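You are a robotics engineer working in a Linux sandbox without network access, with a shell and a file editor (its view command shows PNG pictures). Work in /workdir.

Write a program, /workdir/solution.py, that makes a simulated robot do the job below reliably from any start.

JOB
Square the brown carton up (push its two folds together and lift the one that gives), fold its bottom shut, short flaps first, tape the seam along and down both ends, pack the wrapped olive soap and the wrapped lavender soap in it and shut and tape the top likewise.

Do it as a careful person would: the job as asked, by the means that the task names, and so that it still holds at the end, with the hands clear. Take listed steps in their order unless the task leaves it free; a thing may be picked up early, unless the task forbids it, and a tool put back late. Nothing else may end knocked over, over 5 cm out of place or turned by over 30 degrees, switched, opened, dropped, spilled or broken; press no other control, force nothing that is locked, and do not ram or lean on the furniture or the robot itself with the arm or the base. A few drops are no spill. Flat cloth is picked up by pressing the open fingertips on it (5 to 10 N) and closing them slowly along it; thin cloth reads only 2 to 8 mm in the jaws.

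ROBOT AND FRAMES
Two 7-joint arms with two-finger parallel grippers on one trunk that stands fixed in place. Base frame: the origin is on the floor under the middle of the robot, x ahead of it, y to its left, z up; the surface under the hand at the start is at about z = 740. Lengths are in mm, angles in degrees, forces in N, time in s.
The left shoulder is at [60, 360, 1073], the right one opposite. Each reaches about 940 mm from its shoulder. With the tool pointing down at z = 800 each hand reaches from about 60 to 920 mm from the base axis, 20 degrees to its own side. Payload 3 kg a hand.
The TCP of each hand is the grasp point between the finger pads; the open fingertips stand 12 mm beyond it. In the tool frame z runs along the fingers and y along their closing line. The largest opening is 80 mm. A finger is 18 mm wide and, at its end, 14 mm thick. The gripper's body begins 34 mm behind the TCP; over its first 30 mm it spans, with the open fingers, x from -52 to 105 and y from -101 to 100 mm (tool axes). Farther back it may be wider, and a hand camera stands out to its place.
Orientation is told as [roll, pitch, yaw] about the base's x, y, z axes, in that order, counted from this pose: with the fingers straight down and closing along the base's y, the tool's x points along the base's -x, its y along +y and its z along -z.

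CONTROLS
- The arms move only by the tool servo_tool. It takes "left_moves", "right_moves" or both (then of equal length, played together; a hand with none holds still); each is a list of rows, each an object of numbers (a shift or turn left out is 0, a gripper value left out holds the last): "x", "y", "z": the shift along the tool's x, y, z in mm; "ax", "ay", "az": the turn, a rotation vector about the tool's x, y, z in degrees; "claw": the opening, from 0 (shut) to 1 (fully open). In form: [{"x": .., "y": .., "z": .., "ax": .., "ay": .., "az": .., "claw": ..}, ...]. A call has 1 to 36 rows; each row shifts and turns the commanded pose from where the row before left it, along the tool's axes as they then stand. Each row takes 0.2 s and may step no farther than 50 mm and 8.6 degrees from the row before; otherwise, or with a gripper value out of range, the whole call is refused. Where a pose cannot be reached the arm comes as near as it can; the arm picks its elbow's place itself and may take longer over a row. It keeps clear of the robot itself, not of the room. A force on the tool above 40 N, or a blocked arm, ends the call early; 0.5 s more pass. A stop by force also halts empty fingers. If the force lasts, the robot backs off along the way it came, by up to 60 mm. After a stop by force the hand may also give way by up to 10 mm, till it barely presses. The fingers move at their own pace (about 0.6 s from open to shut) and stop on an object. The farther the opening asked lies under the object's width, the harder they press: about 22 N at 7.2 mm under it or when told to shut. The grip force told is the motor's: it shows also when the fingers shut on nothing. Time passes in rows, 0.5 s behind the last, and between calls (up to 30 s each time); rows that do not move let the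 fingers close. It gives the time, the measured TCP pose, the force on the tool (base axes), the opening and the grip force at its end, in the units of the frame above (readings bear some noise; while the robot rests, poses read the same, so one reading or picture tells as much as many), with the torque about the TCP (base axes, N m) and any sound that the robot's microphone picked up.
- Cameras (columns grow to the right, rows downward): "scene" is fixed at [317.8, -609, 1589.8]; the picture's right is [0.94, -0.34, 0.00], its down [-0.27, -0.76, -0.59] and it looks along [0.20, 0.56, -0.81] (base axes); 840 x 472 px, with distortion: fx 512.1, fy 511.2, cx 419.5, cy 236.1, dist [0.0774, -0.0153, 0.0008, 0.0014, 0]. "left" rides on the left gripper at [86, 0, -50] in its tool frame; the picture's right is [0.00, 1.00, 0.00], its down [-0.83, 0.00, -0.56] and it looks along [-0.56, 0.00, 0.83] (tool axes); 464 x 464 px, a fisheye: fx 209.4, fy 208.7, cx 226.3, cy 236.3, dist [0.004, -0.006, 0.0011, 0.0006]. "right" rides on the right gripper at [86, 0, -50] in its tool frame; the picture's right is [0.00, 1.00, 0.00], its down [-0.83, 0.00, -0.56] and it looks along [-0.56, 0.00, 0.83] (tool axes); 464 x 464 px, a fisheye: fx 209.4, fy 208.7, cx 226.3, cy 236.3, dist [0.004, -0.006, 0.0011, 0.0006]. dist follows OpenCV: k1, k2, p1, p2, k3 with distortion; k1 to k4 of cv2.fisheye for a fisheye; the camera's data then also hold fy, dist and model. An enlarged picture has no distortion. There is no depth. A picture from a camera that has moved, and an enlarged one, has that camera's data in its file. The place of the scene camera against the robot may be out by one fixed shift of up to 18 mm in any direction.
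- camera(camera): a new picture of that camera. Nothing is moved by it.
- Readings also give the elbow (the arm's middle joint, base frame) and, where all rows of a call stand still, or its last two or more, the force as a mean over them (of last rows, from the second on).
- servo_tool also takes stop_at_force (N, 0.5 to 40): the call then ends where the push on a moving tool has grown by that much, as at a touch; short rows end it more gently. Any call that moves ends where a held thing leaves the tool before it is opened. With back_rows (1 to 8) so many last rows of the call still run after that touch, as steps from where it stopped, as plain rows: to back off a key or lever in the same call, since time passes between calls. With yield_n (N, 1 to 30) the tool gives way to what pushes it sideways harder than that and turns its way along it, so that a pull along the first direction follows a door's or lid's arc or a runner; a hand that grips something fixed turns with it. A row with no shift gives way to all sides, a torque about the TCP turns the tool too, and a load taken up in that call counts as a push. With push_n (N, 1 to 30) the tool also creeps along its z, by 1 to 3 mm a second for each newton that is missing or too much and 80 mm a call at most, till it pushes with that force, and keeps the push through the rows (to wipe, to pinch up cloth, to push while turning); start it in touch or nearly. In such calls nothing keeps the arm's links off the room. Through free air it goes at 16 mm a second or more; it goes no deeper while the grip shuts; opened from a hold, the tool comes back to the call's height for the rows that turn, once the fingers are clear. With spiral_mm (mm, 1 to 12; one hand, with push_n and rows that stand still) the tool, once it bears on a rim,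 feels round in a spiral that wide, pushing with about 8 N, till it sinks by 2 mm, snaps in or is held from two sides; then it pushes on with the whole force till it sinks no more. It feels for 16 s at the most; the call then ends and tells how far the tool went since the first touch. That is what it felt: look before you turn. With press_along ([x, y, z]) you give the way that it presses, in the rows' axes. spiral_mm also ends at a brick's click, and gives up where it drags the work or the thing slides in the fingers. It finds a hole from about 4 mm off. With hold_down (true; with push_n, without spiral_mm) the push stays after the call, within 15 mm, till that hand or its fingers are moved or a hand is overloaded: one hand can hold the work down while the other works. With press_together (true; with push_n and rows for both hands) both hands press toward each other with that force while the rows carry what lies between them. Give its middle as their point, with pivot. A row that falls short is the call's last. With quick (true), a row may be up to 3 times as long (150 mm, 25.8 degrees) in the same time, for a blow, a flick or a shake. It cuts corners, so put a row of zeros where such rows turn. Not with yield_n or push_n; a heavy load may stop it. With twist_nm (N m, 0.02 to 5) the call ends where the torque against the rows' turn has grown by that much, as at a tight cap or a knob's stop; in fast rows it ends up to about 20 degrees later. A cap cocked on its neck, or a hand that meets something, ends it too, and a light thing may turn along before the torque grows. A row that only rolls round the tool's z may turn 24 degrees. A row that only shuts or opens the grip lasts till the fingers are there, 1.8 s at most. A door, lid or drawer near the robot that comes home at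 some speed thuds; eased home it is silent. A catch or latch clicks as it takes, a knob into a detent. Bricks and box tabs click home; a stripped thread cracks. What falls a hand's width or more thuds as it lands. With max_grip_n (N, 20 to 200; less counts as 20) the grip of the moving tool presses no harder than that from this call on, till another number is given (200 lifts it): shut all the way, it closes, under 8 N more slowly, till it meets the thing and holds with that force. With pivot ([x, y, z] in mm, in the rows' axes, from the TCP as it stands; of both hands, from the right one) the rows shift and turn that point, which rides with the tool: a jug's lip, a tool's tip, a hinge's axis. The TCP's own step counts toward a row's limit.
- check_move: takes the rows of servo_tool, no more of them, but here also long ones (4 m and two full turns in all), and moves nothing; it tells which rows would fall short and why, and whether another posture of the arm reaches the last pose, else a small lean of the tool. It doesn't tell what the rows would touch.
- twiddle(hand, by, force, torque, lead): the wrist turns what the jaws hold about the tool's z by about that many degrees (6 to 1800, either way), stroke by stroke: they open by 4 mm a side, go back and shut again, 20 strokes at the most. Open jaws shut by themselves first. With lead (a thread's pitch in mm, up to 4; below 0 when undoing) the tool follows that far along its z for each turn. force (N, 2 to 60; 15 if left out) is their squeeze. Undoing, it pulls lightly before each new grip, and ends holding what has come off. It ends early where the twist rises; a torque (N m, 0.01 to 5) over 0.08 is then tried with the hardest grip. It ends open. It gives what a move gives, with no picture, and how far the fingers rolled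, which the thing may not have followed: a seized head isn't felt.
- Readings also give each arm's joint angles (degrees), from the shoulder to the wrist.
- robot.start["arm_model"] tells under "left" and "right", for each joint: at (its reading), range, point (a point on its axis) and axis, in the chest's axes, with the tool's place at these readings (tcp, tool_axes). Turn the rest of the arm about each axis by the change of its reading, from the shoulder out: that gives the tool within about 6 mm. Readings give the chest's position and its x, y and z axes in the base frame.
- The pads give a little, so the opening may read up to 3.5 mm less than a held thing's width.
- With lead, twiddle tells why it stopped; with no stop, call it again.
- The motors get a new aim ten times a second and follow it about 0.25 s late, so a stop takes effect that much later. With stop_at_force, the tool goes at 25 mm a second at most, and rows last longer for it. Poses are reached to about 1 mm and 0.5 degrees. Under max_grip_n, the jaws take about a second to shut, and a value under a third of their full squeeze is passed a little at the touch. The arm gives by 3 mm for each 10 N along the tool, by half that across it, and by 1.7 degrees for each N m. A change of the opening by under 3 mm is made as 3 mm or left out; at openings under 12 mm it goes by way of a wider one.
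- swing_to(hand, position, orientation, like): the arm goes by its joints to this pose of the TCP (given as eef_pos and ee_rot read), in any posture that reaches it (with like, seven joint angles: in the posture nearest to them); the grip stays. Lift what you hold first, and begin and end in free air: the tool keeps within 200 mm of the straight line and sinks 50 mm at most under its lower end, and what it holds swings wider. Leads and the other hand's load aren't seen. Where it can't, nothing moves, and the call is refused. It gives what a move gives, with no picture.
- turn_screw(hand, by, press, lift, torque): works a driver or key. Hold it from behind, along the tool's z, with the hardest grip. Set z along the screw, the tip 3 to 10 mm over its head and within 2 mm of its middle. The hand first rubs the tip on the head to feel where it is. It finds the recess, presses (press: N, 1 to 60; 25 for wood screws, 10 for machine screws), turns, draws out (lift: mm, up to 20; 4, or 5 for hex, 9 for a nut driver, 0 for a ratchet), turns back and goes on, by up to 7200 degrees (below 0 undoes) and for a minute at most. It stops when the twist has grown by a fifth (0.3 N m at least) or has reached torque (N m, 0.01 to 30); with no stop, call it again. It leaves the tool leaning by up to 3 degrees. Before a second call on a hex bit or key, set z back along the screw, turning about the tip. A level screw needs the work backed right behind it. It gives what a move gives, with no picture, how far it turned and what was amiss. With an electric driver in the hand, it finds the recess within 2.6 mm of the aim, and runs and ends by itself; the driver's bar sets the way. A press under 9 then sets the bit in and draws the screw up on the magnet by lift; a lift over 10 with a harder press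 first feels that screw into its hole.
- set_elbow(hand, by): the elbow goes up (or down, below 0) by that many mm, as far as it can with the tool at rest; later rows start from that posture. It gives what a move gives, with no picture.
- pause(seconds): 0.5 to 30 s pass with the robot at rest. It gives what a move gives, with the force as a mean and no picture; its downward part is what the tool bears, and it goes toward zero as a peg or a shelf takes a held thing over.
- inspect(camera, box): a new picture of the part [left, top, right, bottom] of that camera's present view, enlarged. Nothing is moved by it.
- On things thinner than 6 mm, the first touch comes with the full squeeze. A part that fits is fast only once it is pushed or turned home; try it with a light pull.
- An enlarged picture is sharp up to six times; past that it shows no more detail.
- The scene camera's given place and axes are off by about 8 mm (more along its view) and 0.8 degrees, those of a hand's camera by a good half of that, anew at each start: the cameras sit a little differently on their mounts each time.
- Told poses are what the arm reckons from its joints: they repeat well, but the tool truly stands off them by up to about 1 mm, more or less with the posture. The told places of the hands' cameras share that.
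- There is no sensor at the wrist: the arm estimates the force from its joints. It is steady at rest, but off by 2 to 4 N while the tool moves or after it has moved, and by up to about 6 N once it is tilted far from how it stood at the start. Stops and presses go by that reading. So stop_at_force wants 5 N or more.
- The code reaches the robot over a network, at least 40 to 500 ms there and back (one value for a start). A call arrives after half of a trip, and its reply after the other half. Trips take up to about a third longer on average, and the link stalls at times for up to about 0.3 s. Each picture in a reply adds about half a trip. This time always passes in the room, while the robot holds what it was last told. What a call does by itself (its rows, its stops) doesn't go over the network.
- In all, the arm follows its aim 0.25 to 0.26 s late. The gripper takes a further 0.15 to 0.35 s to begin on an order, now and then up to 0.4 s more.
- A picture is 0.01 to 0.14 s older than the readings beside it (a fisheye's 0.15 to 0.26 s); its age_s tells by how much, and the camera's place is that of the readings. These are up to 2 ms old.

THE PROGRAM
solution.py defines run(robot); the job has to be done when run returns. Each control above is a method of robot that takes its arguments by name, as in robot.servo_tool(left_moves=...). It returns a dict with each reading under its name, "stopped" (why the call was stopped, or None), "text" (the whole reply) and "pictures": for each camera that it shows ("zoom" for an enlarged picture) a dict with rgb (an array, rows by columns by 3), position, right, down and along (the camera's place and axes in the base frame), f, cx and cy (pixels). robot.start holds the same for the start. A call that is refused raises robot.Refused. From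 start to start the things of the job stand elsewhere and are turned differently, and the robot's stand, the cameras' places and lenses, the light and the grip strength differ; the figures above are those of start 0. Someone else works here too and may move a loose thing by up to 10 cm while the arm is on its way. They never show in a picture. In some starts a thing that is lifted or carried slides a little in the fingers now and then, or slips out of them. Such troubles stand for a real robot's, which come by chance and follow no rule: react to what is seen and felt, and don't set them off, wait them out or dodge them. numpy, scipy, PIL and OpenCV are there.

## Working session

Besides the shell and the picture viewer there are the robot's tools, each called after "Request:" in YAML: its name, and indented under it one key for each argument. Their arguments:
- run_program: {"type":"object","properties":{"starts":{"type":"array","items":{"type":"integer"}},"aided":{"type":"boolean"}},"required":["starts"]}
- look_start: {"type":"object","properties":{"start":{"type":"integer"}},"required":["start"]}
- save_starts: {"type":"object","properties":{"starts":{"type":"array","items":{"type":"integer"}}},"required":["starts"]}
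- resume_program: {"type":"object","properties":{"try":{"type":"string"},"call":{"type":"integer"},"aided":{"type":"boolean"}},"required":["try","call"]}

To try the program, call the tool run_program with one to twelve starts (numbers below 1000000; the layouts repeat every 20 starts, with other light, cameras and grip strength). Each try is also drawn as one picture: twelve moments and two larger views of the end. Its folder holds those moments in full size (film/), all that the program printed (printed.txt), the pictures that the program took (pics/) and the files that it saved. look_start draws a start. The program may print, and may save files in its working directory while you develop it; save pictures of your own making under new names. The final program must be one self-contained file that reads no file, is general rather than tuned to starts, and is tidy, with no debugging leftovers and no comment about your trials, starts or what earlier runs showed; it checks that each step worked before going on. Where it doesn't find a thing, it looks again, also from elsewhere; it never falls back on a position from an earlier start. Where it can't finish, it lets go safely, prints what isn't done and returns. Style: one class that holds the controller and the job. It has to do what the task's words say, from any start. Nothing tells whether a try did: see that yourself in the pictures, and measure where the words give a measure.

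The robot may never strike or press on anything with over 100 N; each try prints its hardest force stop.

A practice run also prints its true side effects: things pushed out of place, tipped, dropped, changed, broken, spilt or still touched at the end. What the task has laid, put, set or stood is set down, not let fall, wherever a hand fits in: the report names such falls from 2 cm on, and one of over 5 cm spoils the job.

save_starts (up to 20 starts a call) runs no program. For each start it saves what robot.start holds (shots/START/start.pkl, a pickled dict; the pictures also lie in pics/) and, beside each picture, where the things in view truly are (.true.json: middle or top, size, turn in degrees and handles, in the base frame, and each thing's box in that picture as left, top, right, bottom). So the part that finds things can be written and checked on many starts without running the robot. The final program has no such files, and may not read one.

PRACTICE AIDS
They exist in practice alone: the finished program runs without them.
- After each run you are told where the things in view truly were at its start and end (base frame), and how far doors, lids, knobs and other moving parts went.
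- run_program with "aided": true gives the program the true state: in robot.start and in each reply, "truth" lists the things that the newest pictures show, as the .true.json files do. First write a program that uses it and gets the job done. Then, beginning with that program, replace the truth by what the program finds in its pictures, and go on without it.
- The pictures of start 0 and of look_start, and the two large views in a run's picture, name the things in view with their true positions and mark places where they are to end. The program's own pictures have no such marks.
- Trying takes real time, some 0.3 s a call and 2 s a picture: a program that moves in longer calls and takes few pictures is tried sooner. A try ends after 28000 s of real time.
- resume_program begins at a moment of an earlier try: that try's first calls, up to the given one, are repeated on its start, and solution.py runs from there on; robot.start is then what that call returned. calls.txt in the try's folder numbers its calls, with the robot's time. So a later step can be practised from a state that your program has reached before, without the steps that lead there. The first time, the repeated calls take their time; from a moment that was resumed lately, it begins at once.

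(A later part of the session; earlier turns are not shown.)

```bash
cd /workdir; cat src/a_head.py src/b_ctl.py
```

```text
"""Square up a flat carton, shut and tape its bottom, pack two soaps, shut and tape its top.

Lengths are in mm, angles in degrees, forces in N. A pose is a pair (position, rotation matrix).
A thing's place is (x, y, yaw). The hand cameras do all the seeing.
"""
import itertools
import math

import cv2
import numpy as np
from scipy.optimize import least_squares, minimize
from scipy.spatial.transform import Rotation

X, Y, Z = np.eye(3)
TOOL_DOWN = np.diag([-1.0, 1.0, -1.0])
HANDS = {'left': 1, 'right': -1}
TABLE = 740.0
FINGERTIP = (0, 0, 12)

# The carton: outer half length and half width, crease to crease height, length of a flap.
HALF_LENGTH, HALF_WIDTH, HEIGHT, FLAP = 113.0, 78.0, 101.0, 76.0
LONG_WALL, END_WALL = 220.0, 150.0
SOAP = (120.0, 52.0, 40.0)
# In the tape gun's frame: where it is held, and the middle of its roller.
GUN_GRIP, GUN_ROLLER = (-50.0, -17.0, 31.0), (141.3, -50.3, 26.0)

# Colours as (log red/green, log blue/green), counted from those of the table top.
COLOURS = {'table': (0.0, 0.0), 'grey': (0.15, 0.14), 'floor': (0.26, 0.04), 'card': (0.34, -0.18),
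           'olive': (-0.37, -0.26), 'lavender': (0.49, 0.69), 'red': (1.05, -0.04), 'roll': (0.58, -0.6)}
CELL = 4.0
MAP_X, MAP_Y = np.arange(120, 1000, CELL), np.arange(-950, 750, CELL)


def vec(*values):
    return np.array(values, float)


def unit(v):
    return np.asarray(v, float) / np.linalg.norm(v)


def rot(axis, degrees):
    return Rotation.from_rotvec(unit(axis) * math.radians(degrees)).as_matrix()


def sin(degrees):
    return math.sin(math.radians(degrees))


def cos(degrees):
    return math.cos(math.radians(degrees))


def wrap(angle, period=360):
    return (angle + period / 2) % period - period / 2


def heading(v):
    return math.degrees(math.atan2(v[1], v[0]))


def angle_between(a, b):
    return math.degrees(Rotation.from_matrix(a.T @ b).magnitude())


def axes(z, x):
    """The rotation with this z axis and an x axis as near as can be to the one given."""
    z = unit(z)
    x = unit(x - np.dot(x, z) * z)
    return np.column_stack([x, np.cross(z, x), z])


def down(yaw):
    return rot(Z, yaw) @ TOOL_DOWN


def leaning(hand, degrees):
    """Fingers closing along x, the camera on the hand's own side, the wrist leaning out to that side."""
    return rot(X, -HANDS[hand] * degrees) @ down(-90 * HANDS[hand])


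def level(roll):
    """Fingers pointing to the robot's left, the camera rolled by this much from the top toward the front."""
    return rot(Y, roll) @ axes(Y, Z)


def raised(pose, height):
    return pose[0] + Z * height, pose[1]


def tip(point, rotation, offset=FINGERTIP):
    """The pose that puts this point of the tool on that point of the room."""
    return point - rotation @ vec(*offset), rotation


def placed(place, points, z=TABLE):
    """Points given in a thing's own frame, in the base frame."""
    c, s = cos(place[2]), sin(place[2])
    return np.asarray(points, float) @ vec((c, s, 0), (-s, c, 0), (0, 0, 1)) + vec(place[0], place[1], z)


def block(xs, ys, zs):
    return vec(*itertools.product(xs, ys, zs))


def disc(x, y, radius, zs):
    return vec(*((x + radius * cos(a), y + radius * sin(a), z) for a in range(0, 360, 15) for z in zs))


def flat_shape(place):
    """The flat carton about its middle; x runs from the fold of the lower layer to the one that lifts."""
    return [placed(place, block((-186, 186), (-51, 51), (1, 10))),
            placed(place, block((-182, 182), (-126, 126), (2, 11)))]


def tube_shape(place):
    """The carton lying on a long wall, about that wall's middle; place[3] is the end walls' angle."""
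    x, z = END_WALL * cos(place[3]), 6 + END_WALL * sin(place[3])
    corners = ((-HALF_LENGTH, 0), (HALF_LENGTH, 0), (x - HALF_LENGTH, z), (x + HALF_LENGTH, z))
    return [placed(place, [(a, y, b) for a, b in corners for y in (-125, 125)])]


def standing_shape(place, rim, long_angle, short_angle, skew):
    """The standing carton, x along its seam, its upper flaps folded inward and its end walls askew by these angles."""
    parts = [block((-HALF_LENGTH, HALF_LENGTH), (-HALF_WIDTH, HALF_WIDTH), (TABLE - rim, 1))]
    for side in (-1, 1):
        parts.append(vec(*((x, side * (HALF_WIDTH - 1 - r * sin(long_angle)), r * cos(long_angle))
                           for x in (-107, 107) for r in (0, FLAP))))
        parts.append(vec(*((side * (HALF_LENGTH - 1 - r * sin(short_angle)), y, r * cos(short_angle) - 4)
                           for y in (-72, 72) for r in (0, FLAP))))
    shear = vec((1, 0, 0), (sin(skew), cos(skew), 0), (0, 0, 1))
    return [placed(place, part @ shear, rim) for part in parts]


def soap_shape(place, width=SOAP[1], height=SOAP[2], foot=TABLE):
    """The band of a soap's wrapper and its two coloured ends."""
    return [placed(place, block(span, (-width / 2, width / 2), (0, height)), foot)
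            for span in ((-31, 31), (-SOAP[0] / 2, -31), (31, SOAP[0] / 2))]


def gun_shape(place):
    """The tape gun's roll, hub and handle."""
    return [placed(place, disc(36, 10, 52.5, (2, 50))), placed(place, disc(36, 10, 30, (50, 57))),
            placed(place, block((-153, -27), (-28, -6), (17, 41)))]


def pixels(view, points):
    """Where points of the room fall in a fisheye picture."""
    local = (np.asarray(points, float) - view['position']) @ view['axes']
    r = np.hypot(local[..., 0], local[..., 1]) + 1e-9
    t = np.arctan2(r, local[..., 2])
    k = view['dist']
    gain = t * (1 + t ** 2 * (k[0] + t ** 2 * (k[1] + t ** 2 * (k[2] + t ** 2 * k[3])))) / r
    return local[..., :2] * gain[..., None] * view['focal'] + view['centre']


def sample(view, points, layer):
    """A layer of the picture at a grid of points, and which of them the picture shows."""
    uv = pixels(view, points).astype(np.float32)
    shown = (np.linalg.norm(uv - view['centre'], axis=-1) < 218) & (uv[..., 1] < view['centre'][1] + 52)
    return cv2.remap(view[layer], uv[..., 0], uv[..., 1], cv2.INTER_LINEAR), shown


def likeness(chroma, names):
    """From -1 to 1: how much nearer each pixel is to one of these colours than to any other."""
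    gaps = {name: np.linalg.norm(chroma - vec(*colour), axis=-1) for name, colour in COLOURS.items()}
    own = np.min([gaps[name] for name in names], axis=0)
    other = np.min([gap for name, gap in gaps.items() if name not in names], axis=0)
    return np.clip((other - own) / 0.15, -1, 1)


def map_points(z):
    return np.stack(np.broadcast_arrays(MAP_X[:, None], MAP_Y[None, :], float(z)), axis=-1)


def cells(points):
    """Points of the room as (column, row) of the table's map."""
    points = np.asarray(points, float)
    return np.rint(np.stack([points[..., 1] - MAP_Y[0], points[..., 0] - MAP_X[0]], -1) / CELL).astype(np.int32)


def blobs(mask):
    """The connected patches of a mask over the map, largest first, each as an array of (x, y)."""
    count, labels, stats, _ = cv2.connectedComponentsWithStats(mask.astype(np.uint8))
    order = sorted(range(1, count), key=lambda k: -stats[k, cv2.CC_STAT_AREA])[:6]
    return [np.argwhere(labels == k) * CELL + (MAP_X[0], MAP_Y[0]) for k in order]


def long_axis(points):
    """The place of the smallest rectangle round these points, its length and its width."""
    (x, y), (a, b), turn = cv2.minAreaRect(points.astype(np.float32))
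    return vec(x, y, turn if a > b else turn + 90), max(a, b), min(a, b)


class Packer:
    """Drives the two arms and does the job; a step that cannot be done raises RuntimeError."""

    def __init__(self, robot):
        self.robot = robot
        self.state = dict(robot.start)
        self.aim = {hand: self.pose(hand) for hand in HANDS}
        self.heard = set()
        self.mount = {hand: np.zeros(6) for hand in HANDS}
        self.table_colour = {}
        self.ground = self.obstacles = self.spot = None
        self.carton = self.gun = self.gun_home = None
        self.soaps = {}
        self.rim = TABLE + FLAP + HEIGHT
        self.skew = self.short_angle = 0.0

    # ---- moving ----

    def call(self, control, **arguments):
        reply = getattr(self.robot, control)(**arguments)
        self.state.update(reply)
        for line in reply['text'].splitlines():
            if 'heard' in line:
                self.heard.update(sound for sound in ('rip', 'snap', 'thud') if sound in line)
        dbg_reply(self, control, reply)  #D
        return reply

    def pose(self, hand):
        turn = Rotation.from_euler('xyz', self.state[hand + '_ee_rot'], degrees=True).as_matrix()
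        return vec(*self.state[hand + '_eef_pos']), turn @ TOOL_DOWN

    def force(self, hand):
        return vec(*self.state[hand + '_wrist_force'])

    def width(self, hand):
        return self.state[hand + '_width']

    def move(self, left=None, right=None, step=35, loaded=False, opening=None, **options):
        """Take one hand or both through lists of poses; tells whether they got through unstopped.

        The arms give under load, so a loaded move goes on from the last aim and not from the measured pose.
        """
        ways = {hand: way for hand, way in (('left', left), ('right', right)) if way}
        if not loaded:
            self.aim.update({hand: self.pose(hand) for hand in ways})
        tracks = {hand: [self.aim[hand]] for hand in ways}
        for goals in zip(*ways.values()):
            legs = [(track, *track[-1], *goal) for track, goal in zip(tracks.values(), goals)]
            count = max(math.ceil(max(np.linalg.norm(q - p) / step, angle_between(a, b) / 7, 1))
                        for _, p, a, q, b in legs)
            for track, p, a, q, b in legs:
                turn = Rotation.from_matrix(a.T @ b).as_rotvec()
                track += [(p + (q - p) * k / count, a @ Rotation.from_rotvec(turn * k / count).as_matrix())
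                          for k in range(1, count + 1)]
        for first in range(0, len(next(iter(tracks.values()))) - 1, 36):
            parts = {hand: track[first:first + 37] for hand, track in tracks.items()}
            moves = {hand + '_moves': self.rows(part, opening) for hand, part in parts.items()}
            if self.call('servo_tool', **moves, **options)['stopped']:
                self.aim.update({hand: self.pose(hand) for hand in ways})
                return False
            self.aim.update({hand: part[-1] for hand, part in parts.items()})
        return True

    @staticmethod
    def rows(track, opening):
        rows = []
        for (p, a), (q, b) in zip(track, track[1:]):
            steps = (*a.T @ (q - p), *Rotation.from_matrix(a.T @ b).as_rotvec(degrees=True))
            rows.append(dict(zip(('x', 'y', 'z', 'ax', 'ay', 'az'), map(float, steps))))
            if opening is not None:
                rows[-1]['claw'] = opening / 80
        return rows

    def go(self, hand, *way, **options):
        return self.move(**{hand: way}, **options)

    def both(self, pairs, **options):
        return self.move(left=[pair[0] for pair in pairs], right=[pair[1] for pair in pairs], **options)

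    def shifted(self, hand, *shift):
        position, rotation = self.pose(hand)
        return position + vec(*shift), rotation

    def jaws(self, opening, *hands):
        self.call('servo_tool', **{hand + '_moves': [{'claw': opening / 80}, {}, {}] for hand in hands})

    @staticmethod
    def need(condition, trouble):
        if not condition:
            raise RuntimeError(trouble)

    # ---- seeing ----

    def look(self, *hands):
        """A view from each of these hands' cameras, taken at rest."""
        self.call('pause', seconds=0.5)
        return [self.view(hand, self.call('camera', camera=hand)['pictures'][hand]) for hand in hands]

    def view(self, hand, picture):
        smooth = cv2.GaussianBlur(picture['rgb'].astype(np.float32), (0, 0), 0.7) + 2
        chroma = np.log(smooth[..., ::2] / smooth[..., 1:2])
        if hand not in self.table_colour:
            middle = chroma[40:280, 80:390].reshape(-1, 2)
            colour = np.median(middle[middle[:, 0] < -0.06], axis=0)
            for _ in range(4):
                colour = np.median(middle[np.linalg.norm(middle - colour, axis=1) < 0.1], axis=0)
            self.table_colour[hand] = colour
        told = np.column_stack([picture['right'], picture['down'], picture['along']])
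        view = {'hand': hand, 'told': (vec(*picture['position']), Rotation.from_matrix(told).as_matrix()),
                'focal': vec(picture['f'], picture['fy']), 'centre': vec(picture['cx'], picture['cy']),
                'dist': vec(*picture['dist']), 'chroma': chroma - self.table_colour[hand],
                'grey': cv2.cvtColor(picture['rgb'], cv2.COLOR_RGB2GRAY)}
        return self.mounted(view, self.mount[hand])

    @staticmethod
    def mounted(view, error):
        """The view with its camera shifted and turned on its mount by this much."""
        position, told = view['told']
        turn = Rotation.from_rotvec(np.radians(error[3:])).as_matrix()
        return dict(view, position=position + told @ error[:3], axes=told @ turn)

    def calibrate(self, views):
        """Find how each camera sits on its mount: rays to the same detail in two views must meet."""
        sift, found = cv2.SIFT_create(1500, contrastThreshold=0.02, enable_precise_upscale=True), []
        for view in views:
            mask = np.zeros_like(view['grey'])
            cv2.circle(mask, tuple(int(c) for c in view['centre']), 210, 255, -1)
            mask[int(view['centre'][1]) + 50:] = 0
            points, marks = sift.detectAndCompute(view['grey'], mask)
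            flat = (vec(*(point.pt for point in points)) - view['centre']) / view['focal']
            flat = cv2.fisheye.undistortPoints(flat[:, None], np.eye(3), view['dist'])[:, 0]
            rays = np.column_stack([flat, np.ones(len(flat))])
            found.append((rays / np.linalg.norm(rays, axis=1, keepdims=True), marks))
        pairs = []
        for i, j in itertools.combinations(range(len(views)), 2):
            good = [(a.queryIdx, a.trainIdx) for a, b in cv2.BFMatcher().knnMatch(found[i][1], found[j][1], k=2)
                    if a.distance < 0.75 * b.distance]
            if good:
                pairs.append((i, j, found[i][0][[a for a, _ in good]], found[j][0][[b for _, b in good]]))

        def misses(errors):
            cameras = [self.mounted(view, errors[:6] if view['hand'] == 'left' else errors[6:]) for view in views]
            result = []
            for i, j, first, second in pairs:
                a, b = first @ cameras[i]['axes'].T, second @ cameras[j]['axes'].T
                base = unit(cameras[j]['position'] - cameras[i]['position'])
                across_a, across_b = np.cross(base, a), np.cross(base, b)
                result.append(210 * np.sum(across_a * b, 1) / np.sqrt(np.sum(across_a ** 2 + across_b ** 2, 1)))
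            return np.concatenate(result)

        errors, spread = np.zeros(12), np.tile([4, 4, 4, 0.4, 0.4, 0.4], 2)
        for limit in (7, 1.5, 0.8):
            keep = np.abs(misses(errors)) < limit
            errors = least_squares(lambda e: np.concatenate([misses(e)[keep], 0.5 * e / spread]), errors,
                                   loss='soft_l1', f_scale=0.3, x_scale=spread).x
        print('calib', keep.sum(), len(keep), np.std(misses(errors)[keep]).round(2), errors.round(2).tolist())  #D
        self.need(keep.sum() > 40, 'the cameras see too little detail to be calibrated')
        self.mount = {'left': errors[:6], 'right': errors[6:]}
        return [self.mounted(view, self.mount[view['hand']]) for view in views]

    @staticmethod
    def fit(views, colours, shape, guess, steps, plain=0):
        """Move a shape (convex parts, the first few plain ones of other colours) till it best covers these colours.

        Gives its parameters and a grade up to 1: the share of it that has the colour, less that of its surround.
        """
        guess, steps, frames = vec(*guess), vec(*steps), []
        corners = np.vstack(shape(guess))
        middle = (corners.min(0) + corners.max(0)) / 2
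        radius = np.linalg.norm(corners - middle, axis=1).max() + 3 * steps[0]
        for view in views:
            facing = axes(middle - view['position'], view['axes'][:, 0])
            focal = 170 * np.linalg.norm(middle - view['position']) / radius
            grid = (np.arange(400) - 200) / focal
            rays = np.stack(np.broadcast_arrays(grid[None, :], grid[:, None], 1.0), -1) @ facing.T
            chroma, shown = sample(view, view['position'] + rays, 'chroma')
            frames.append((view['position'], facing, focal, (likeness(chroma, colours) * shown).astype(np.float32)))

        def outlines(values):
            parts = shape(values)
            for position, facing, focal, weight in frames:
                mask = np.zeros(weight.shape, np.uint8)
                for k in np.argsort([-np.linalg.norm(part.mean(0) - position) for part in parts]):
                    local = (parts[k] - position) @ facing
                    uv = np.rint(16 * (local[:, :2] / np.maximum(local[:, 2:], 10) * focal + 200)).astype(np.int32)
                    cv2.fillConvexPoly(mask, cv2.convexHull(uv), int(k >= plain), shift=4)
                yield mask, weight

        def cost(values):
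            return -sum(float(weight[mask > 0].sum()) for mask, weight in outlines(values))

        for scale in (1, 0.4, 0.15):
            simplex = np.vstack([guess, guess + np.diag(steps * scale)])
            guess = minimize(cost, guess, method='Nelder-Mead',
                             options={'initial_simplex': simplex, 'xatol': 0.1, 'fatol': 1e9}).x
        inside, around = [], []
        for mask, weight in outlines(guess):
            inside.append(weight[(mask > 0) & (weight != 0)] > 0)
            around.append(weight[(cv2.dilate(mask, np.ones((21, 21))) > cv2.dilate(mask, np.ones((7, 7))))] > 0)
        inside, around = np.concatenate(inside), np.concatenate(around)
        return guess, inside.mean() - around.mean() if len(inside) > 500 else 0.0

    @staticmethod
    def plan(views, colours, z):
        """For each cell of the map, at height z: how many views show these colours there, and how many see it."""
        hits = seen = 0
        for view in views:
            chroma, shown = sample(view, map_points(z), 'chroma')
            hits, seen = hits + (shown & (likeness(chroma, colours) > 0)), seen + shown
        return hits, seen

    def patches(self, views, colours, z, bridge=1):
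        """The patches that have these colours at height z in most of the views that see them."""
        hits, seen = self.plan(views, colours, z)
        mask = cv2.morphologyEx((hits > 0.6 * seen).astype(np.uint8), cv2.MORPH_OPEN, np.ones((2, 2)))
        return blobs(cv2.morphologyEx(mask, cv2.MORPH_CLOSE, np.ones((bridge, bridge))))

    def find_flat(self, views):
        """The flat carton's place; the slots between its upper flaps tell its two folds apart."""
        for patch in self.patches(views, ['card'], TABLE + 10, bridge=4)[:2]:
            guess, length, width = long_axis(patch)
            if length < 250 or width < 150:
                continue
            place, grade = self.fit(views, ['card'], flat_shape, guess, (12, 12, 5))
            if grade > 0.7:
                strip = np.stack(np.meshgrid(np.arange(-60, 61), np.r_[-115:-60, 60:115], [10]), -1)[:, :, 0]
                shade = 0
                for view in views:
                    grey, shown = sample(view, placed(place, strip), 'grey')
                    shade = shade + (grey * shown).sum(0) / np.maximum(shown.sum(0), 1) * shown.all(1).mean()
                return place + vec(0, 0, 0 if shade[15:36].min() < shade[85:106].min() else 180)
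        return None

    def find_soap(self, views, name):
        """A soap's place on the table and the height that it lies with."""
        ends = self.patches(views, [name], TABLE + 30)
        for pair in itertools.combinations([end for end in ends[:4] if len(end) > 12], 2):
            a, b = (end.mean(0) for end in pair)
            if 70 < np.linalg.norm(a - b) < 115:
                guess, fits = (*(a + b) / 2, heading(a - b)), []
                for width, height, bonus in ((SOAP[1], SOAP[2], 0.03), (SOAP[2], SOAP[1], 0)):
                    place, grade = self.fit(views, [name], lambda p: soap_shape(p, width, height), guess,
                                            (6, 6, 6), plain=1)
                    fits.append((grade + bonus, height, place))
                grade, height, place = max(fits, key=lambda f: f[:2])
                if grade < 0.8: print(f'  {name} grades', np.round([f[0] * 100 for f in fits]))  #D
                if grade > 0.6:
                    return vec(*place, height)
        return None

    def find_gun(self, views):
        """The tape gun's place: its red handle points at the roll."""
        for roll in self.patches(views, ['roll', 'red'], TABLE + 40, bridge=3)[:3]:
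            guess, length, _ = long_axis(roll)
            if length > 90:
                fits = [self.fit(views, ['roll', 'red'], gun_shape, (*placed((*guess[:2], yaw), (30, 0, 0))[:2], yaw),
                                 (12, 12, 8)) for yaw in (guess[2], guess[2] + 180)]
                place, grade = max(fits, key=lambda f: f[1])
                if grade < 0.75: print('  gun grades', np.round([f[1] * 100 for f in fits]))  #D
                if grade > 0.6:
                    return vec(*place[:2], wrap(place[2]))
        return None
```

```bash
cd /workdir; cat src/c_survey.py src/d_square.py
```

```text
    # ---- finding the things and making room ----

    def overview(self, count=1):
        """Views of the whole table from up to three places for each hand."""
        views = []
        for x, y, z, turn, lean in ((500, 240, 1160, 0, 0), (480, 230, 1090, 45, -12), (620, 300, 1120, 90, 28))[:count]:
            poses = [(vec(x, side * y - 40, z), rot(Z, side * (90 - turn)) @ leaning(hand, lean))
                     for hand, side in HANDS.items()]
            self.both([poses], opening=80)
            views += self.look(*HANDS)
        return views

    def survey(self):
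        views = [self.view(hand, self.robot.start['pictures'][hand]) for hand in HANDS]
        self.both([[self.shifted(hand, -30, 30 * side, 70) for hand, side in HANDS.items()]])
        views = self.calibrate(views + self.overview(3))[2:]
        for _ in range(3):
            self.carton, self.gun = self.find_flat(views), self.find_gun(views)
            self.soaps = {name: self.find_soap(views, name) for name in ('olive', 'lavender')}
            if all(thing is not None for thing in (self.carton, self.gun, *self.soaps.values())):
                break
            views = self.overview(3)
        else:
            raise RuntimeError('the carton, the tape gun and both soaps are not all to be seen')
        self.gun_home = self.gun
        self.map_table(views)
        self.spot = self.choose_spot()
        dbg_survey(self)  #D

    def map_table(self, views):
        """For each cell of the map: how far it lies within the table's edge, and how far from what must stay."""
        def footprint(parts):
            mask = np.zeros((len(MAP_X), len(MAP_Y)), np.uint8)
            for part in parts:
                cv2.fillConvexPoly(mask, cv2.convexHull(cells(part)), 1)
            return mask

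        def depth(mask):
            return CELL * (cv2.distanceTransform(mask, cv2.DIST_L2, 5) - cv2.distanceTransform(1 - mask, cv2.DIST_L2, 5))

        hits, seen = self.plan(views, ['table'], TABLE)
        bare = cv2.morphologyEx((hits > 0.4 * seen).astype(np.uint8), cv2.MORPH_OPEN, np.ones((4, 4)))
        free = blobs(bare)[0]
        front = np.percentile([free[free[:, 1] == y, 0].min() for y in np.unique(free[:, 1]) if abs(y) < 350], 25)
        side = np.median([free[free[:, 0] == x, 1].max() for x in np.unique(free[:, 0]) if front < x < front + 300])
        top = ((MAP_X[:, None] >= front) & (MAP_Y[None, :] <= side)).astype(np.uint8)
        loose = flat_shape(self.carton) + [np.vstack(soap_shape(soap)) for soap in self.soaps.values()]
        covered = top & (1 - bare) & (1 - cv2.dilate(footprint(loose), np.ones((11, 11))))
        fixed = cv2.morphologyEx(covered, cv2.MORPH_OPEN, np.ones((6, 6))) | footprint(gun_shape(self.gun))
        self.ground, self.obstacles = depth(top), depth(1 - fixed)
        print('table front', front, 'left', side)  #D

    @staticmethod
    def room(field, place, xs, ys):
        """The least value of a map over a rectangle in a thing's own frame."""
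        grid = block(np.linspace(*xs, 12), np.linspace(*ys, 12), [0])
        column, row = cells(placed(place, grid)).T
        return field[row.clip(0, len(MAP_X) - 1), column.clip(0, len(MAP_Y) - 1)].min()

    def choose_spot(self):
        """Where to work: on the table, with room for the gun behind, and where the right arm can tape."""
        def merit(place):
            room = min(self.room(self.ground, place, (-113, 113), (-113, 113)) - 20,
                       self.room(self.obstacles, place, (-130, 195), (-80, 80)) - 15,
                       self.room(self.obstacles, place, (-130, 130), (-330, 130)) - 15, 0)
            return 10 * room - 0.3 * abs(place[0] - 560) - 0.3 * abs(place[1] - 70) - max(0, 650 - sum(place[:2]))

        return max((vec(x, y, 0) for x in range(440, 661, 10) for y in range(0, 201, 10)), key=merit)

    def choose_parking(self, name):
        """A place for this soap outside the way of the carton and the hands, within the left arm's reach."""
        soap, other = self.soaps[name], next(place for key, place in self.soaps.items() if key != name)
        route = np.linspace(self.carton[:2], self.spot[:2] - (0, 75), 8)
        outline = block((-60, 0, 60), (-26, 26), [0])

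        def merit(place):
            corners = placed(place, outline)[:, :2]
            reach = math.hypot(place[0] - 60, place[1] - 360)
            room = min(self.room(self.ground, place, (-60, 60), (-26, 26)) - 20,
                       self.room(self.obstacles, place, (-70, 70), (-105, 105)) - 25,
                       np.max(np.abs(corners - self.spot[:2] - (0, 20)) - (135, 250), axis=1).min(),
                       np.linalg.norm(corners[:, None] - route, axis=2).min() - 235,
                       np.linalg.norm(corners[:, None] - placed(other, outline)[:, :2], axis=2).min() - 50,
                       780 - reach, reach - 330, 0)
            return 20 * room - np.linalg.norm(place[:2] - soap[:2]) * 0.3 - abs(wrap(place[2] - soap[2], 180)) * 0.3

        choices = [vec(x, y, yaw) for x in range(340, 860, 15) for y in range(120, 620, 15) for yaw in (0, 90)]
        return max([soap[:3]] + choices, key=merit)

    def search(self, hand, find, last, hover):
        """Hold the hand over a thing and find it there; if it is gone, look over the table and try again."""
        for _ in range(6):
            if last is not None:
                self.go(hand, hover(last), opening=70)
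                found = find(self.look(hand))
                if found is not None and np.linalg.norm(found[:2] - last[:2]) < 20:
                    return found
                last = found
            if last is None:
                self.go(hand, self.shifted(hand, 0, 0, max(0, 1080 - self.pose(hand)[0][2])))
                last = find(self.overview(2))
        raise RuntimeError('a thing cannot be found any more')

    def pick_soap(self, name, tilt=0):
        """Take a soap across its width with the left hand; gives the grip's pose in the soap's frame."""
        def grip(place):
            yaw = wrap(place[2] + 50, 180) - 50
            return yaw, vec(0, 0, place[3] - 6), rot(Y, -tilt) @ TOOL_DOWN

        def above(place, height):
            yaw, point, rotation = grip(place)
            return placed(place, point) + Z * height, rot(Z, yaw) @ rotation

        for _ in range(4):
            soap = self.search('left', lambda views: self.find_soap(views, name), self.soaps[name],
                               lambda place: above(place, 120))
            self.soaps[name] = soap
            print(name, soap, dbg_true(f'wrapped {name} soap'))  #D
            self.go('left', above(soap, 35))
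            if self.go('left', above(soap, 0), step=5, stop_at_force=10):
                self.jaws(0, 'left')
                if abs(self.width('left') - (SOAP[1] + SOAP[2] - soap[3])) < 6:
                    if self.go('left', above(soap, 60), step=15) and self.width('left') > 30:
                        return grip(soap)[1:]
            self.let_go('left', 70, 100)
        raise RuntimeError(f'the {name} soap cannot be picked up')

    def let_go(self, hand, opening, rise):
        self.jaws(opening, hand)
        self.go(hand, self.shifted(hand, 0, 0, rise), step=20)

    def park_soaps(self):
        """Set the soaps aside, the one with more room for the fingers first."""
        def finger_room(name):
            other = next(place for key, place in self.soaps.items() if key != name)
            fingers = placed(self.soaps[name], ((0, -45, 0), (0, 45, 0)))
            body = placed(other, block(np.linspace(-60, 60, 9), (-26, 26), [0]))
            return np.linalg.norm(fingers[:, None] - body, axis=2).min()

        for name in sorted(self.soaps, key=finger_room, reverse=True):
            for _ in range(4):
                goal = self.choose_parking(name)
                print('park', name, self.soaps[name], goal)  #D
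                if np.linalg.norm(goal[:2] - self.soaps[name][:2]) < 1:
                    break
                point, rotation = self.pick_soap(name)
                position, turn = placed(goal, point), rot(Z, wrap(goal[2] + 50, 180) - 50) @ rotation
                if self.go('left', (position + Z * 60, turn), (position + Z * 12, turn), step=25):
                    self.go('left', (position, turn), step=5, stop_at_force=8)
                held = self.width('left') > 30
                self.let_go('left', 70, 110)
                if held:
                    self.soaps[name] = vec(*goal, self.soaps[name][3])
                    break
                self.soaps[name] = self.find_soap(self.overview(2), name)
                self.need(self.soaps[name] is not None, f'the {name} soap slipped and cannot be found')
            else:
                raise RuntimeError(f'the {name} soap keeps slipping')

    # ---- squaring the carton up ----

    def see_flat(self):
        for attempt in range(3):
            if attempt == 0:
                self.both([[(vec(self.carton[0], self.carton[1] + side * 170, 1000), leaning(hand, 10))
                            for hand, side in HANDS.items()]], opening=0)
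            found = self.find_flat(self.overview(attempt + 1) if attempt else self.look(*HANDS))
            if found is not None:
                self.carton = found
                dbg_flat(self)  #D
                return
        raise RuntimeError('the flat carton cannot be found')

    def route_flat(self, goal):
        """Places for the flat carton to slide through: to where it has room to turn, round, and on to the goal."""
        start = self.carton
        turn = wrap(goal[2] - start[2])
        part = turn / max(1, math.ceil(abs(turn) / 70))

        def route(via):
            way = [start, vec(*via, start[2]), vec(*via, start[2] + part)]
            return way + [vec(*goal[:2], start[2] + part)] * int(part == turn)

        def merit(via):
            way = route(via)
            places = np.vstack([np.linspace(a, b, 6)[1:] for a, b in zip(way, way[1:])])
            room = [min(self.room(self.obstacles, place, (-186, 186), (-127, 127)) - 20,
                        self.room(self.ground, place, (-60, 60), (-60, 60)), 0) for place in places]
            return 5 * sum(room) - np.linalg.norm(via - goal[:2])

        return route(max((goal[:2] + (x, y) for x in range(-120, 61, 20) for y in range(-100, 41, 20)), key=merit))

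    def slide_flat(self):
        """Press on the flat carton with a fingertip of each hand and slide it to the work spot."""
        goal = vec(self.spot[0], self.spot[1] - 75, -90)
        for _ in range(7):
            self.see_flat()
            if np.linalg.norm(self.carton[:2] - goal[:2]) < 15 and abs(wrap(self.carton[2] - goal[2])) < 4:
                return
            way = self.route_flat(goal)
            print('route', *way)  #D
            middle = (way[0][2] + way[-1][2]) / 2
            toward = rot(Z, -middle) @ Y
            far = min(160 / max(abs(toward[0]), 0.01), 105 / max(abs(toward[1]), 0.01))

            def pressing(place, heights):
                return [tip(placed(place, toward * reach) + Z * z, rot(Z, place[2] - middle) @ leaning(hand, 0))
                        for hand, reach, z in zip(HANDS, (far, far - 210), heights)]

            self.both([pressing(way[0], (150, 150)), pressing(way[0], (25, 25))], opening=0)
            free = vec(*(self.force(hand)[2] for hand in HANDS))
            heights = vec(6, 7)
            self.both([pressing(way[0], heights)], step=5)
            for _ in range(2):
                heights += (vec(*(self.force(hand)[2] for hand in HANDS)) - free - 11) / 4
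                self.both([pressing(way[0], heights)], loaded=True)
            dbg(self, f'pressed {heights}')  #D
            legs = [np.linspace(a, b, 2 + int(max(abs(b - a) / (18, 18, 5))))[1:] for a, b in zip(way, way[1:])]
            self.both([pressing(place, heights) for place in np.vstack(legs)], loaded=True)
            self.both([[self.shifted(hand, 0, 0, 80) for hand in HANDS]], step=20)
            self.carton = way[-1]
        raise RuntimeError('the flat carton does not slide to the work spot')

    def watch(self, middle, height):
        """Views of the carton from above its left and its right side."""
        self.both([[(vec(middle[0], middle[1] + side * 160, height + 220), leaning(hand, 15))
                    for hand, side in HANDS.items()]], opening=0)
        return self.look(*HANDS)

    def see_tube(self, guess):
        """The place of the lying carton and the angle of its end walls."""
        views = self.watch(guess, TABLE + 150)
        fits = [self.fit(views, ['card'], tube_shape, (*guess[:3], angle), (15, 15, 4, 10)) for angle in (85, 45, 8)]
        found, grade = max(fits, key=lambda f: f[1])
        print('tube', found, round(grade, 2), dbg_true('brown carton'), TRUTH.get('brown carton right wall', {}).get('now'))  #D
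        self.need(grade > 0.7, 'the carton cannot be found while it is squared up')
        return found

    def square_up(self):
        """Push the two folds together, lift the one that gives, and fold on past square so that it stays."""
        place = vec(*placed(self.carton, (-75, 0, 0))[:2], self.carton[2])
        turn = rot(Z, place[2] + 90)

        def stop(push, lean):
            return tip(placed(place, (push - 130, 0, 0)), turn @ leaning('left', lean), (9, 0, 12))

        def fold(angle, push, press, lean):
            corner = (110 + END_WALL * cos(angle) - push, 0, 7 + END_WALL * sin(angle) - press)
            return tip(placed(place, corner), turn @ leaning('right', -lean), (-9, 0, 1.3))

        apart = stop(-12, 5), fold(2.3, -12, 0, 15)
        self.both([[raised(pose, height) for pose in apart] for height in (120, 15)], opening=80)
        self.both([apart], step=5)
        push = 9
        for _ in range(2):
            self.both([(stop(push, 5), fold(2.3, push, 0, 15))], step=3, loaded=True)
            dbg(self, f'squeezed {push:.1f}')  #D
            push = min(push + (29 - (self.force('left')[1] - self.force('right')[1]) / 2) / 2.2, 20)
        # angle of the end walls, lean of the left hand, squeeze let out, press from above, lean of the right hand
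        stages = ((6, 5, 0, 0, 15), (12, 5, 2, 0, 15), (20, 5, 5, 1, 15), (30, 8, 7, 1, 15), (45, 14, 8, 1, 20),
                  (60, 20, 9, 2, 25), (75, 20, 9, 2, 30), (88, 20, 10, 6, 35))
        for angle, left_lean, ease, press, lean in stages:
            self.both([(stop(push - ease, left_lean), fold(angle, push - ease, press, lean))], step=5, loaded=True)
            if angle in (12, 45, 75, 88): dbg(self, f'angle {angle}', 'left')  #D
        self.go('left', self.shifted('left', 0, 40, 20), self.shifted('left', 0, 170, 200), step=20)
        self.go('right', fold(104, -36, 6, 42), *[fold(angle, -36, 6, 42) for angle in (114, 122)], step=6, loaded=True)
        dbg(self, 'over', 'right')  #D
        self.go('right', *[fold(angle, -36, 6, 42) for angle in (128, 135, 142)], step=5, loaded=True, stop_at_force=15)
        dbg(self, 'limit', 'right')  #D
        self.go('right', *[fold(angle, -30, -2, 35) for angle in range(125, 70, -10)], step=8)
        self.go('right', self.shifted('right', 0, -40, 100))
        self.carton = self.see_tube(place + (0, -30, 0))
```

```bash
cd /workdir; cat src/e_shut.py src/f_tape.py src/g_pack.py src/z_tail.py
```

```text
    # ---- turning the carton ----

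    def see_standing(self, long_angle, short_angle):
        """Find the standing carton anew; gives the angle of its upper long flaps."""
        views = self.watch(self.carton, self.rim)
        found, grade = self.fit(views, ['card'], lambda p: standing_shape(p, self.rim, p[3], short_angle, p[4]),
                                (*self.carton[:3], long_angle, 0), (12, 12, 5, 10, 6))
        dbg_standing(self, found, grade)  #D
        self.need(grade > 0.7, 'the carton does not stand as it should')
        self.carton, self.skew = found[:3], found[4]
        return found[3]

    def pinch(self, middle, half, yaw, roll, tilt=0):
        """The carton between the left fingertips, which are its pivot, and the open right ones, which roll it."""
        turn = rot(Z, yaw)
        return (tip(middle + turn @ Y * half, turn @ leaning('left', 55), (-9, 0, 12)),
                tip(middle - turn @ Y * half, turn @ rot(X, -tilt) @ level(roll), (9 * min(tilt, 1), 0, 12)))

    def stand_on_top(self):
        """A quarter turn that brings the bottom flaps up."""
        yaw = wrap(self.carton[2] + 90)
        middle = vec(*placed(self.carton, (END_WALL / 2 * cos(self.carton[3]), 0, 0))[:2], TABLE + 88)
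        self.go('right', (middle + (0, -260, 220), level(-90)), opening=80)
        self.both([self.pinch(middle + Z * 150, HALF_LENGTH + 80, yaw, -25), self.pinch(middle, HALF_LENGTH + 20, yaw, -25)])
        self.both([self.pinch(middle, HALF_LENGTH - 4, yaw, -25)], step=4, loaded=True)
        dbg(self, 'pinched')  #D
        self.both([self.pinch(middle + Z * 80, HALF_LENGTH - 4, yaw, roll) for roll in (-25, 20, 65)], step=10, loaded=True)
        middle[2] = TABLE + FLAP + HEIGHT / 2
        self.both([self.pinch(middle, HALF_LENGTH - 4, yaw, 65)], step=5, loaded=True)
        dbg(self, 'down')  #D
        self.both([self.pinch(middle, HALF_LENGTH + 20, yaw, 65)], step=5, loaded=True)
        self.both([self.pinch(middle + Z * 60, HALF_LENGTH + 90, yaw, 30), self.pinch(middle + Z * 200, HALF_LENGTH + 130, yaw, -90)])
        self.carton = vec(*placed((*middle[:2], yaw), (-10, 0, 0))[:2], yaw - 90)
        self.see_standing(0, 0)

    def crease_short_flaps(self):
        """Fold both short flaps at once, each hand holding against the other: the empty carton slides easily."""
        place = vec(*self.carton[:2], wrap(self.carton[2], 180) % 180 - 90)

        def fingers(out, height):
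            return [tip(placed(place, (0, side * out, height), self.rim),
                        rot(Z, place[2]) @ rot(X, -side * 10) @ TOOL_DOWN, (0, -side * 54, 12))
                    for hand, side in HANDS.items()]

        def stroking(angle):
            radius = 62 - angle * 0.26
            return fingers(111.5 - radius * sin(angle) + 2 * cos(angle), radius * cos(angle) + 2 * sin(angle) - 4)

        self.both([fingers(135, 130), fingers(130, 60)], opening=80)
        self.both([stroking(angle) for angle in range(0, 91, 10)] + [fingers(74, -26)], step=7, loaded=True)
        dbg(self, 'creased', 'left')  #D
        self.both([fingers(74, 25), fingers(90, 130)], step=12, loaded=True)
        self.short_angle = 70
        self.see_standing(0, 70)

    def steer(self):
        """Take the carton by a long flap and slide it round till it stands on the work spot, its seam along x."""
        start = vec(*self.carton[:2], wrap(self.carton[2] + 45, 180) - 45)

        def by_flap(place, height=0):
            return placed(place, (0, HALF_WIDTH - 2, FLAP - 15 + height), self.rim), down(place[2])

        self.go('right', self.shifted('right', 0, -150, 0))
        self.go('left', by_flap(start, 80), opening=45)
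        self.go('left', by_flap(start), step=15)
        self.jaws(0, 'left')
        dbg(self, f"flap held {self.width('left')}")  #D
        self.go('left', *[by_flap(place) for place in np.linspace(start, self.spot, 16)[1:]], step=15, loaded=True)
        self.let_go('left', 40, 80)
        self.carton = self.spot
        self.see_standing(0, 70)

    # ---- folding the flaps ----

    def at(self, along, across, height):
        """A point over the standing carton: along its seam, to the left of it, above its rim."""
        return placed(self.carton, (along, across, height), self.rim)

    def mirrored(self, across, height, lean, along=0):
        return [tip(self.at(side * along, side * across, height), rot(Z, self.carton[2]) @ leaning(hand, lean))
                for hand, side in HANDS.items()]

    def spread_long_flaps(self):
        """Bend the long flaps outward, so that a hand fits between them, and draw the walls square by them."""
        shear = 75 * sin(self.skew)

        def pushing(angle):
            return self.mirrored(66 + 46 * sin(angle), 46 * cos(angle) + 4 * sin(angle), 20, along(angle))

        self.both([self.mirrored(50, 120, 20, shear)], opening=0)
        self.both([self.mirrored(50, 46, 20, shear)], step=15)
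        along = lambda angle: np.interp(angle, (15, 60), (shear, -2 * np.sign(shear)))
        self.both([pushing(angle) for angle in np.linspace(0, 85, 15)], step=8, loaded=True)
        along = lambda angle: -2 * np.sign(shear)
        dbg(self, 'spread')  #D
        self.both([pushing(angle) for angle in (70, 50, 25)] + [self.mirrored(90, 130, 20)], step=12, loaded=True)
        self.see_standing(-42, self.short_angle)

    def fold_short_flap(self, hand, end):
        """Stroke a short flap down, then pinch it to its wall, so far past flat that it springs back to flat."""
        other = next(name for name in HANDS if name != hand)
        rotation = rot(Z, self.carton[2]) @ leaning(hand, 0)

        def fingers(along, height):
            return tip(self.at(end * along, -25 * HANDS[hand], height), rotation)

        def stroking(angle):
            radius = 66 - angle * 0.22
            return fingers(111.5 + 46 - radius * sin(angle) + 2 * cos(angle), radius * cos(angle) + 2 * sin(angle) - 4)

        self.go(other, self.shifted(other, 0, 150 * HANDS[other], 0))
        self.go(hand, fingers(170, 100), opening=64)
        self.go(hand, fingers(170, 66), step=15)
        for angles in ((0, 10, 20, 30, 40, 50), (60, 70, 80, 90)):
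            self.go(hand, *[stroking(angle) for angle in angles], step=8, loaded=True)
            dbg(self, f'short {angles[-1]}', other)  #D
        self.go(hand, fingers(100, -36), step=8, loaded=True)
        for opening in (44, 34, 26, 20):
            self.go(hand, *[fingers(114 - opening / 2, -36)] * 3, opening=opening, loaded=True)
        dbg(self, f"pinched {self.width(hand)} {self.state[hand + '_grip_force']}", other)  #D
        self.go(hand, *[fingers(100, -36)] * 4, opening=64, loaded=True)
        self.go(hand, fingers(100, 20), step=8, loaded=True)
        self.go(hand, fingers(100, 100))
        self.go(hand, self.shifted(hand, 0, 200 * HANDS[hand], 40))

    def fold_short_flaps(self):
        for hand, end in (('left', 1), ('right', -1)):
            self.fold_short_flap(hand, end)
            self.see_standing(-42, 90)

    def fold_long_flaps(self):
        """Push both long flaps up from outside and down flat."""
        def pushing(angle):
            radius = 48 - angle / 20
            return self.mirrored(76 - radius * sin(angle) + 8 * cos(angle), radius * cos(angle) + 6 * sin(angle), 25)

        self.both([self.mirrored(165, 130, 25), self.mirrored(160, 48, 25)], opening=0)
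        self.both([pushing(angle) for angle in np.linspace(0, 90, 16)] + [self.mirrored(32, 0, 25)], step=7, loaded=True)
        dbg(self, 'long', 'scene')  #D
        self.both([pushing(angle) for angle in (80, 65, 50, 30)] + [self.mirrored(100, 130, 25)], step=12, loaded=True)
        self.see_standing(48, 90)

    # ---- taping ----

    def gun_grip(self, place, height=0):
        return placed(place, GUN_GRIP) + Z * height, down(place[2])

    def pick_gun(self):
        for _ in range(4):
            self.gun = self.search('right', self.find_gun, self.gun,
                                   lambda place: (placed(place, (10, -10, 230)), down(place[2])))
            print('gun', self.gun, dbg_true('red tape gun'))  #D
            self.go('right', self.gun_grip(self.gun, 60), opening=60)
            if self.go('right', self.gun_grip(self.gun), step=5, stop_at_force=12):
                self.jaws(0, 'right')
                if 17 < self.width('right') < 27 and self.go('right', self.gun_grip(self.gun, 250), step=20):
                    return
            self.let_go('right', 60, 150)
        raise RuntimeError('the tape gun cannot be picked up')

    def return_gun(self):
        self.go('right', self.gun_grip(self.gun_home, 280))
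        self.go('right', self.gun_grip(self.gun_home, 25), step=25)
        self.go('right', self.gun_grip(self.gun_home, -1), step=5, stop_at_force=10)
        self.let_go('right', 60, 230)
        self.gun = self.gun_home

    def roller(self, along, height, lean):
        """The gun's roller over the seam, the handle leaning toward the robot by this much."""
        offset = TOOL_DOWN @ (vec(*GUN_ROLLER) - GUN_GRIP)
        return tip(self.at(along, 0, height), rot(Z, self.carton[2]) @ level(-lean), offset)

    def hold_flaps(self):
        """One left fingertip on each long flap, near the end that is taped last."""
        rotation = rot(Z, self.carton[2] - 45) @ rot(Y, -35) @ TOOL_DOWN
        self.go('left', tip(self.at(-55, 0, 95), rotation), opening=80)
        self.go('left', tip(self.at(-55, 0, -1), rotation), step=8)
        dbg(self, 'held', 'right')  #D

    def tape(self):
        """Roll tape up the far end, along the seam and down the near end, and cut it there."""
        self.go('right', self.shifted('right', 0, -200, 0))
        self.hold_flaps()
        self.pick_gun()
        start = self.roller(160, 70, 0)
        self.go('right', (start[0] - Y * 170, start[1]), start)
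        dbg_q(self, 'q')  #D
        self.go('right', self.roller(145, -70, 0), step=20)
        self.heard.clear()
        self.go('right', self.roller(130, -70, 0), self.roller(119, -70, 0), step=4, loaded=True)
        dbg(self, 'far wall')  #D
        corner = [self.roller(113 + 7 * cos(angle), 2 + 9 * sin(angle), 0) for angle in (20, 45, 70, 90)]
        self.go('right', self.roller(119, 2, 0), *corner, step=5, loaded=True)
        self.go('right', self.roller(70, 11, 5), self.roller(5, 11, 5), step=8, loaded=True)
        dbg(self, f'mid {self.heard}')  #D
        self.go('left', self.shifted('left', 0, 0, 25), self.shifted('left', -30, 150, 70), step=12)
        self.go('right', self.roller(-30, 11, 10), self.roller(-100, 11, 10), step=10, loaded=True)
        self.go('right', *[self.roller(-100, 11.5, lean) for lean in range(15, 61, 5)], step=20, loaded=True)
        dbg_q(self, 'q')  #D
        rotation = rot(Z, self.carton[2] - 90) @ rot(Y, -25) @ TOOL_DOWN
        self.go('left', tip(self.at(55, 130, 70), rotation), tip(self.at(55, 45, 40), rotation))
        self.go('left', tip(self.at(55, 45, -1), rotation), step=6)
        corner = ((-116, 11.5), (-124, 9), (-129, 2), (-127, -4), (-120, -5), (-120, -72))
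        self.go('right', *[self.roller(along, height, 60) for along, height in corner], step=5, loaded=True)
        dbg(self, f'near wall {self.heard}')  #D
        self.go('right', self.roller(-120, -72, 50), self.roller(-120, -72, 42), step=8, loaded=True)
        dbg(self, f'cut {self.heard}')  #D
        dbg_q(self, 'q')  #D
        self.go('right', self.roller(-150, -70, 45), step=8, loaded=True)
        self.go('left', self.shifted('left', 0, 0, 25), self.shifted('left', 0, 200, 150), step=20)
        away = self.roller(-140, 80, 45)
        self.go('right', away, (away[0] + (60, -200, 0), away[1]))
        self.return_gun()
        self.see_standing(90, 90)

    # ---- packing ----

    def turn_over(self):
        """A half turn that stands the carton on its taped bottom."""
        yaw, middle = self.carton[2], self.at(0, 0, -HEIGHT / 2 - 4)
        self.go('right', (middle + (0, -240, 200), level(-180)), opening=80)
        self.both([self.pinch(middle + Z * 130, HALF_WIDTH + 90, yaw, -180), self.pinch(middle, HALF_WIDTH + 20, yaw, -180)])
        self.both([self.pinch(middle, HALF_WIDTH - 5, yaw, -180)], step=4, loaded=True)
        dbg(self, 'pinched')  #D
        middle[2] = TABLE + 190
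        self.both([self.pinch(middle, HALF_WIDTH - 5, yaw, roll) for roll in (-180, -120, -60, 0)], step=10, loaded=True)
        dbg(self, 'turned', 'left')  #D
        middle[2] = TABLE + HEIGHT / 2 + 6
        self.both([self.pinch(middle + Z * 40, HALF_WIDTH - 5, yaw, 0, 18), self.pinch(middle, HALF_WIDTH - 5, yaw, 0, 18)],
                  step=6, loaded=True)
        dbg(self, 'down', 'left')  #D
        self.both([self.pinch(middle, HALF_WIDTH + 20, yaw, 0, 18)], step=5, loaded=True)
        self.both([self.pinch(middle + Z * 90, HALF_WIDTH + 80, yaw, 0), self.pinch(middle + Z * 250, HALF_WIDTH + 130, yaw, -90)])
        self.rim, self.short_angle = TABLE + HEIGHT + 2, 0
        self.see_standing(0, 0)

    def pack_soap(self, name, floor):
        """Lay a soap across the middle of the carton, clear of the short flaps' swing."""
        self.go('right', self.shifted('right', 0, -200, 0))
        point, rotation = self.pick_soap(name, tilt=22)
        self.go('left', self.shifted('left', 0, 0, 170))

        def over(height):
            return placed(self.carton, (0, 0, point[2] + height), floor), rot(Z, self.carton[2] - 90) @ rotation

        self.go('left', over(self.rim + 100 - floor))
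        self.go('left', over(self.rim - floor), step=20)
        self.go('left', over(-2), step=5, stop_at_force=8)
        dbg(self, f'set {self.pose("left")[0][2] - point[2]:.1f}', 'right')  #D
        self.jaws(64, 'left')
        self.go('left', over(self.rim - floor), step=10)
        self.go('left', over(self.rim + 100 - floor))
        self.see_standing(-42, 0)
        print(TRUTH.get(f'wrapped {name} soap'))  #D

    def pack_soaps(self):
        for layer, name in enumerate(self.soaps):
            self.pack_soap(name, TABLE + 3 + layer * SOAP[2])

    def work(self):
        steps = [self.survey, self.park_soaps, self.slide_flat, self.square_up, self.stand_on_top,
                 self.crease_short_flaps, self.steer, self.spread_long_flaps, self.fold_short_flaps,
                 self.fold_long_flaps, self.tape, self.turn_over, self.spread_long_flaps, self.pack_soaps,
                 self.fold_short_flaps, self.fold_long_flaps, self.tape]
        steps = dbg_steps(self, steps)  #D
        for step in steps:
            step()
            dbg_save(self, step)  #D


def run(robot):
    Packer(robot).work()
```

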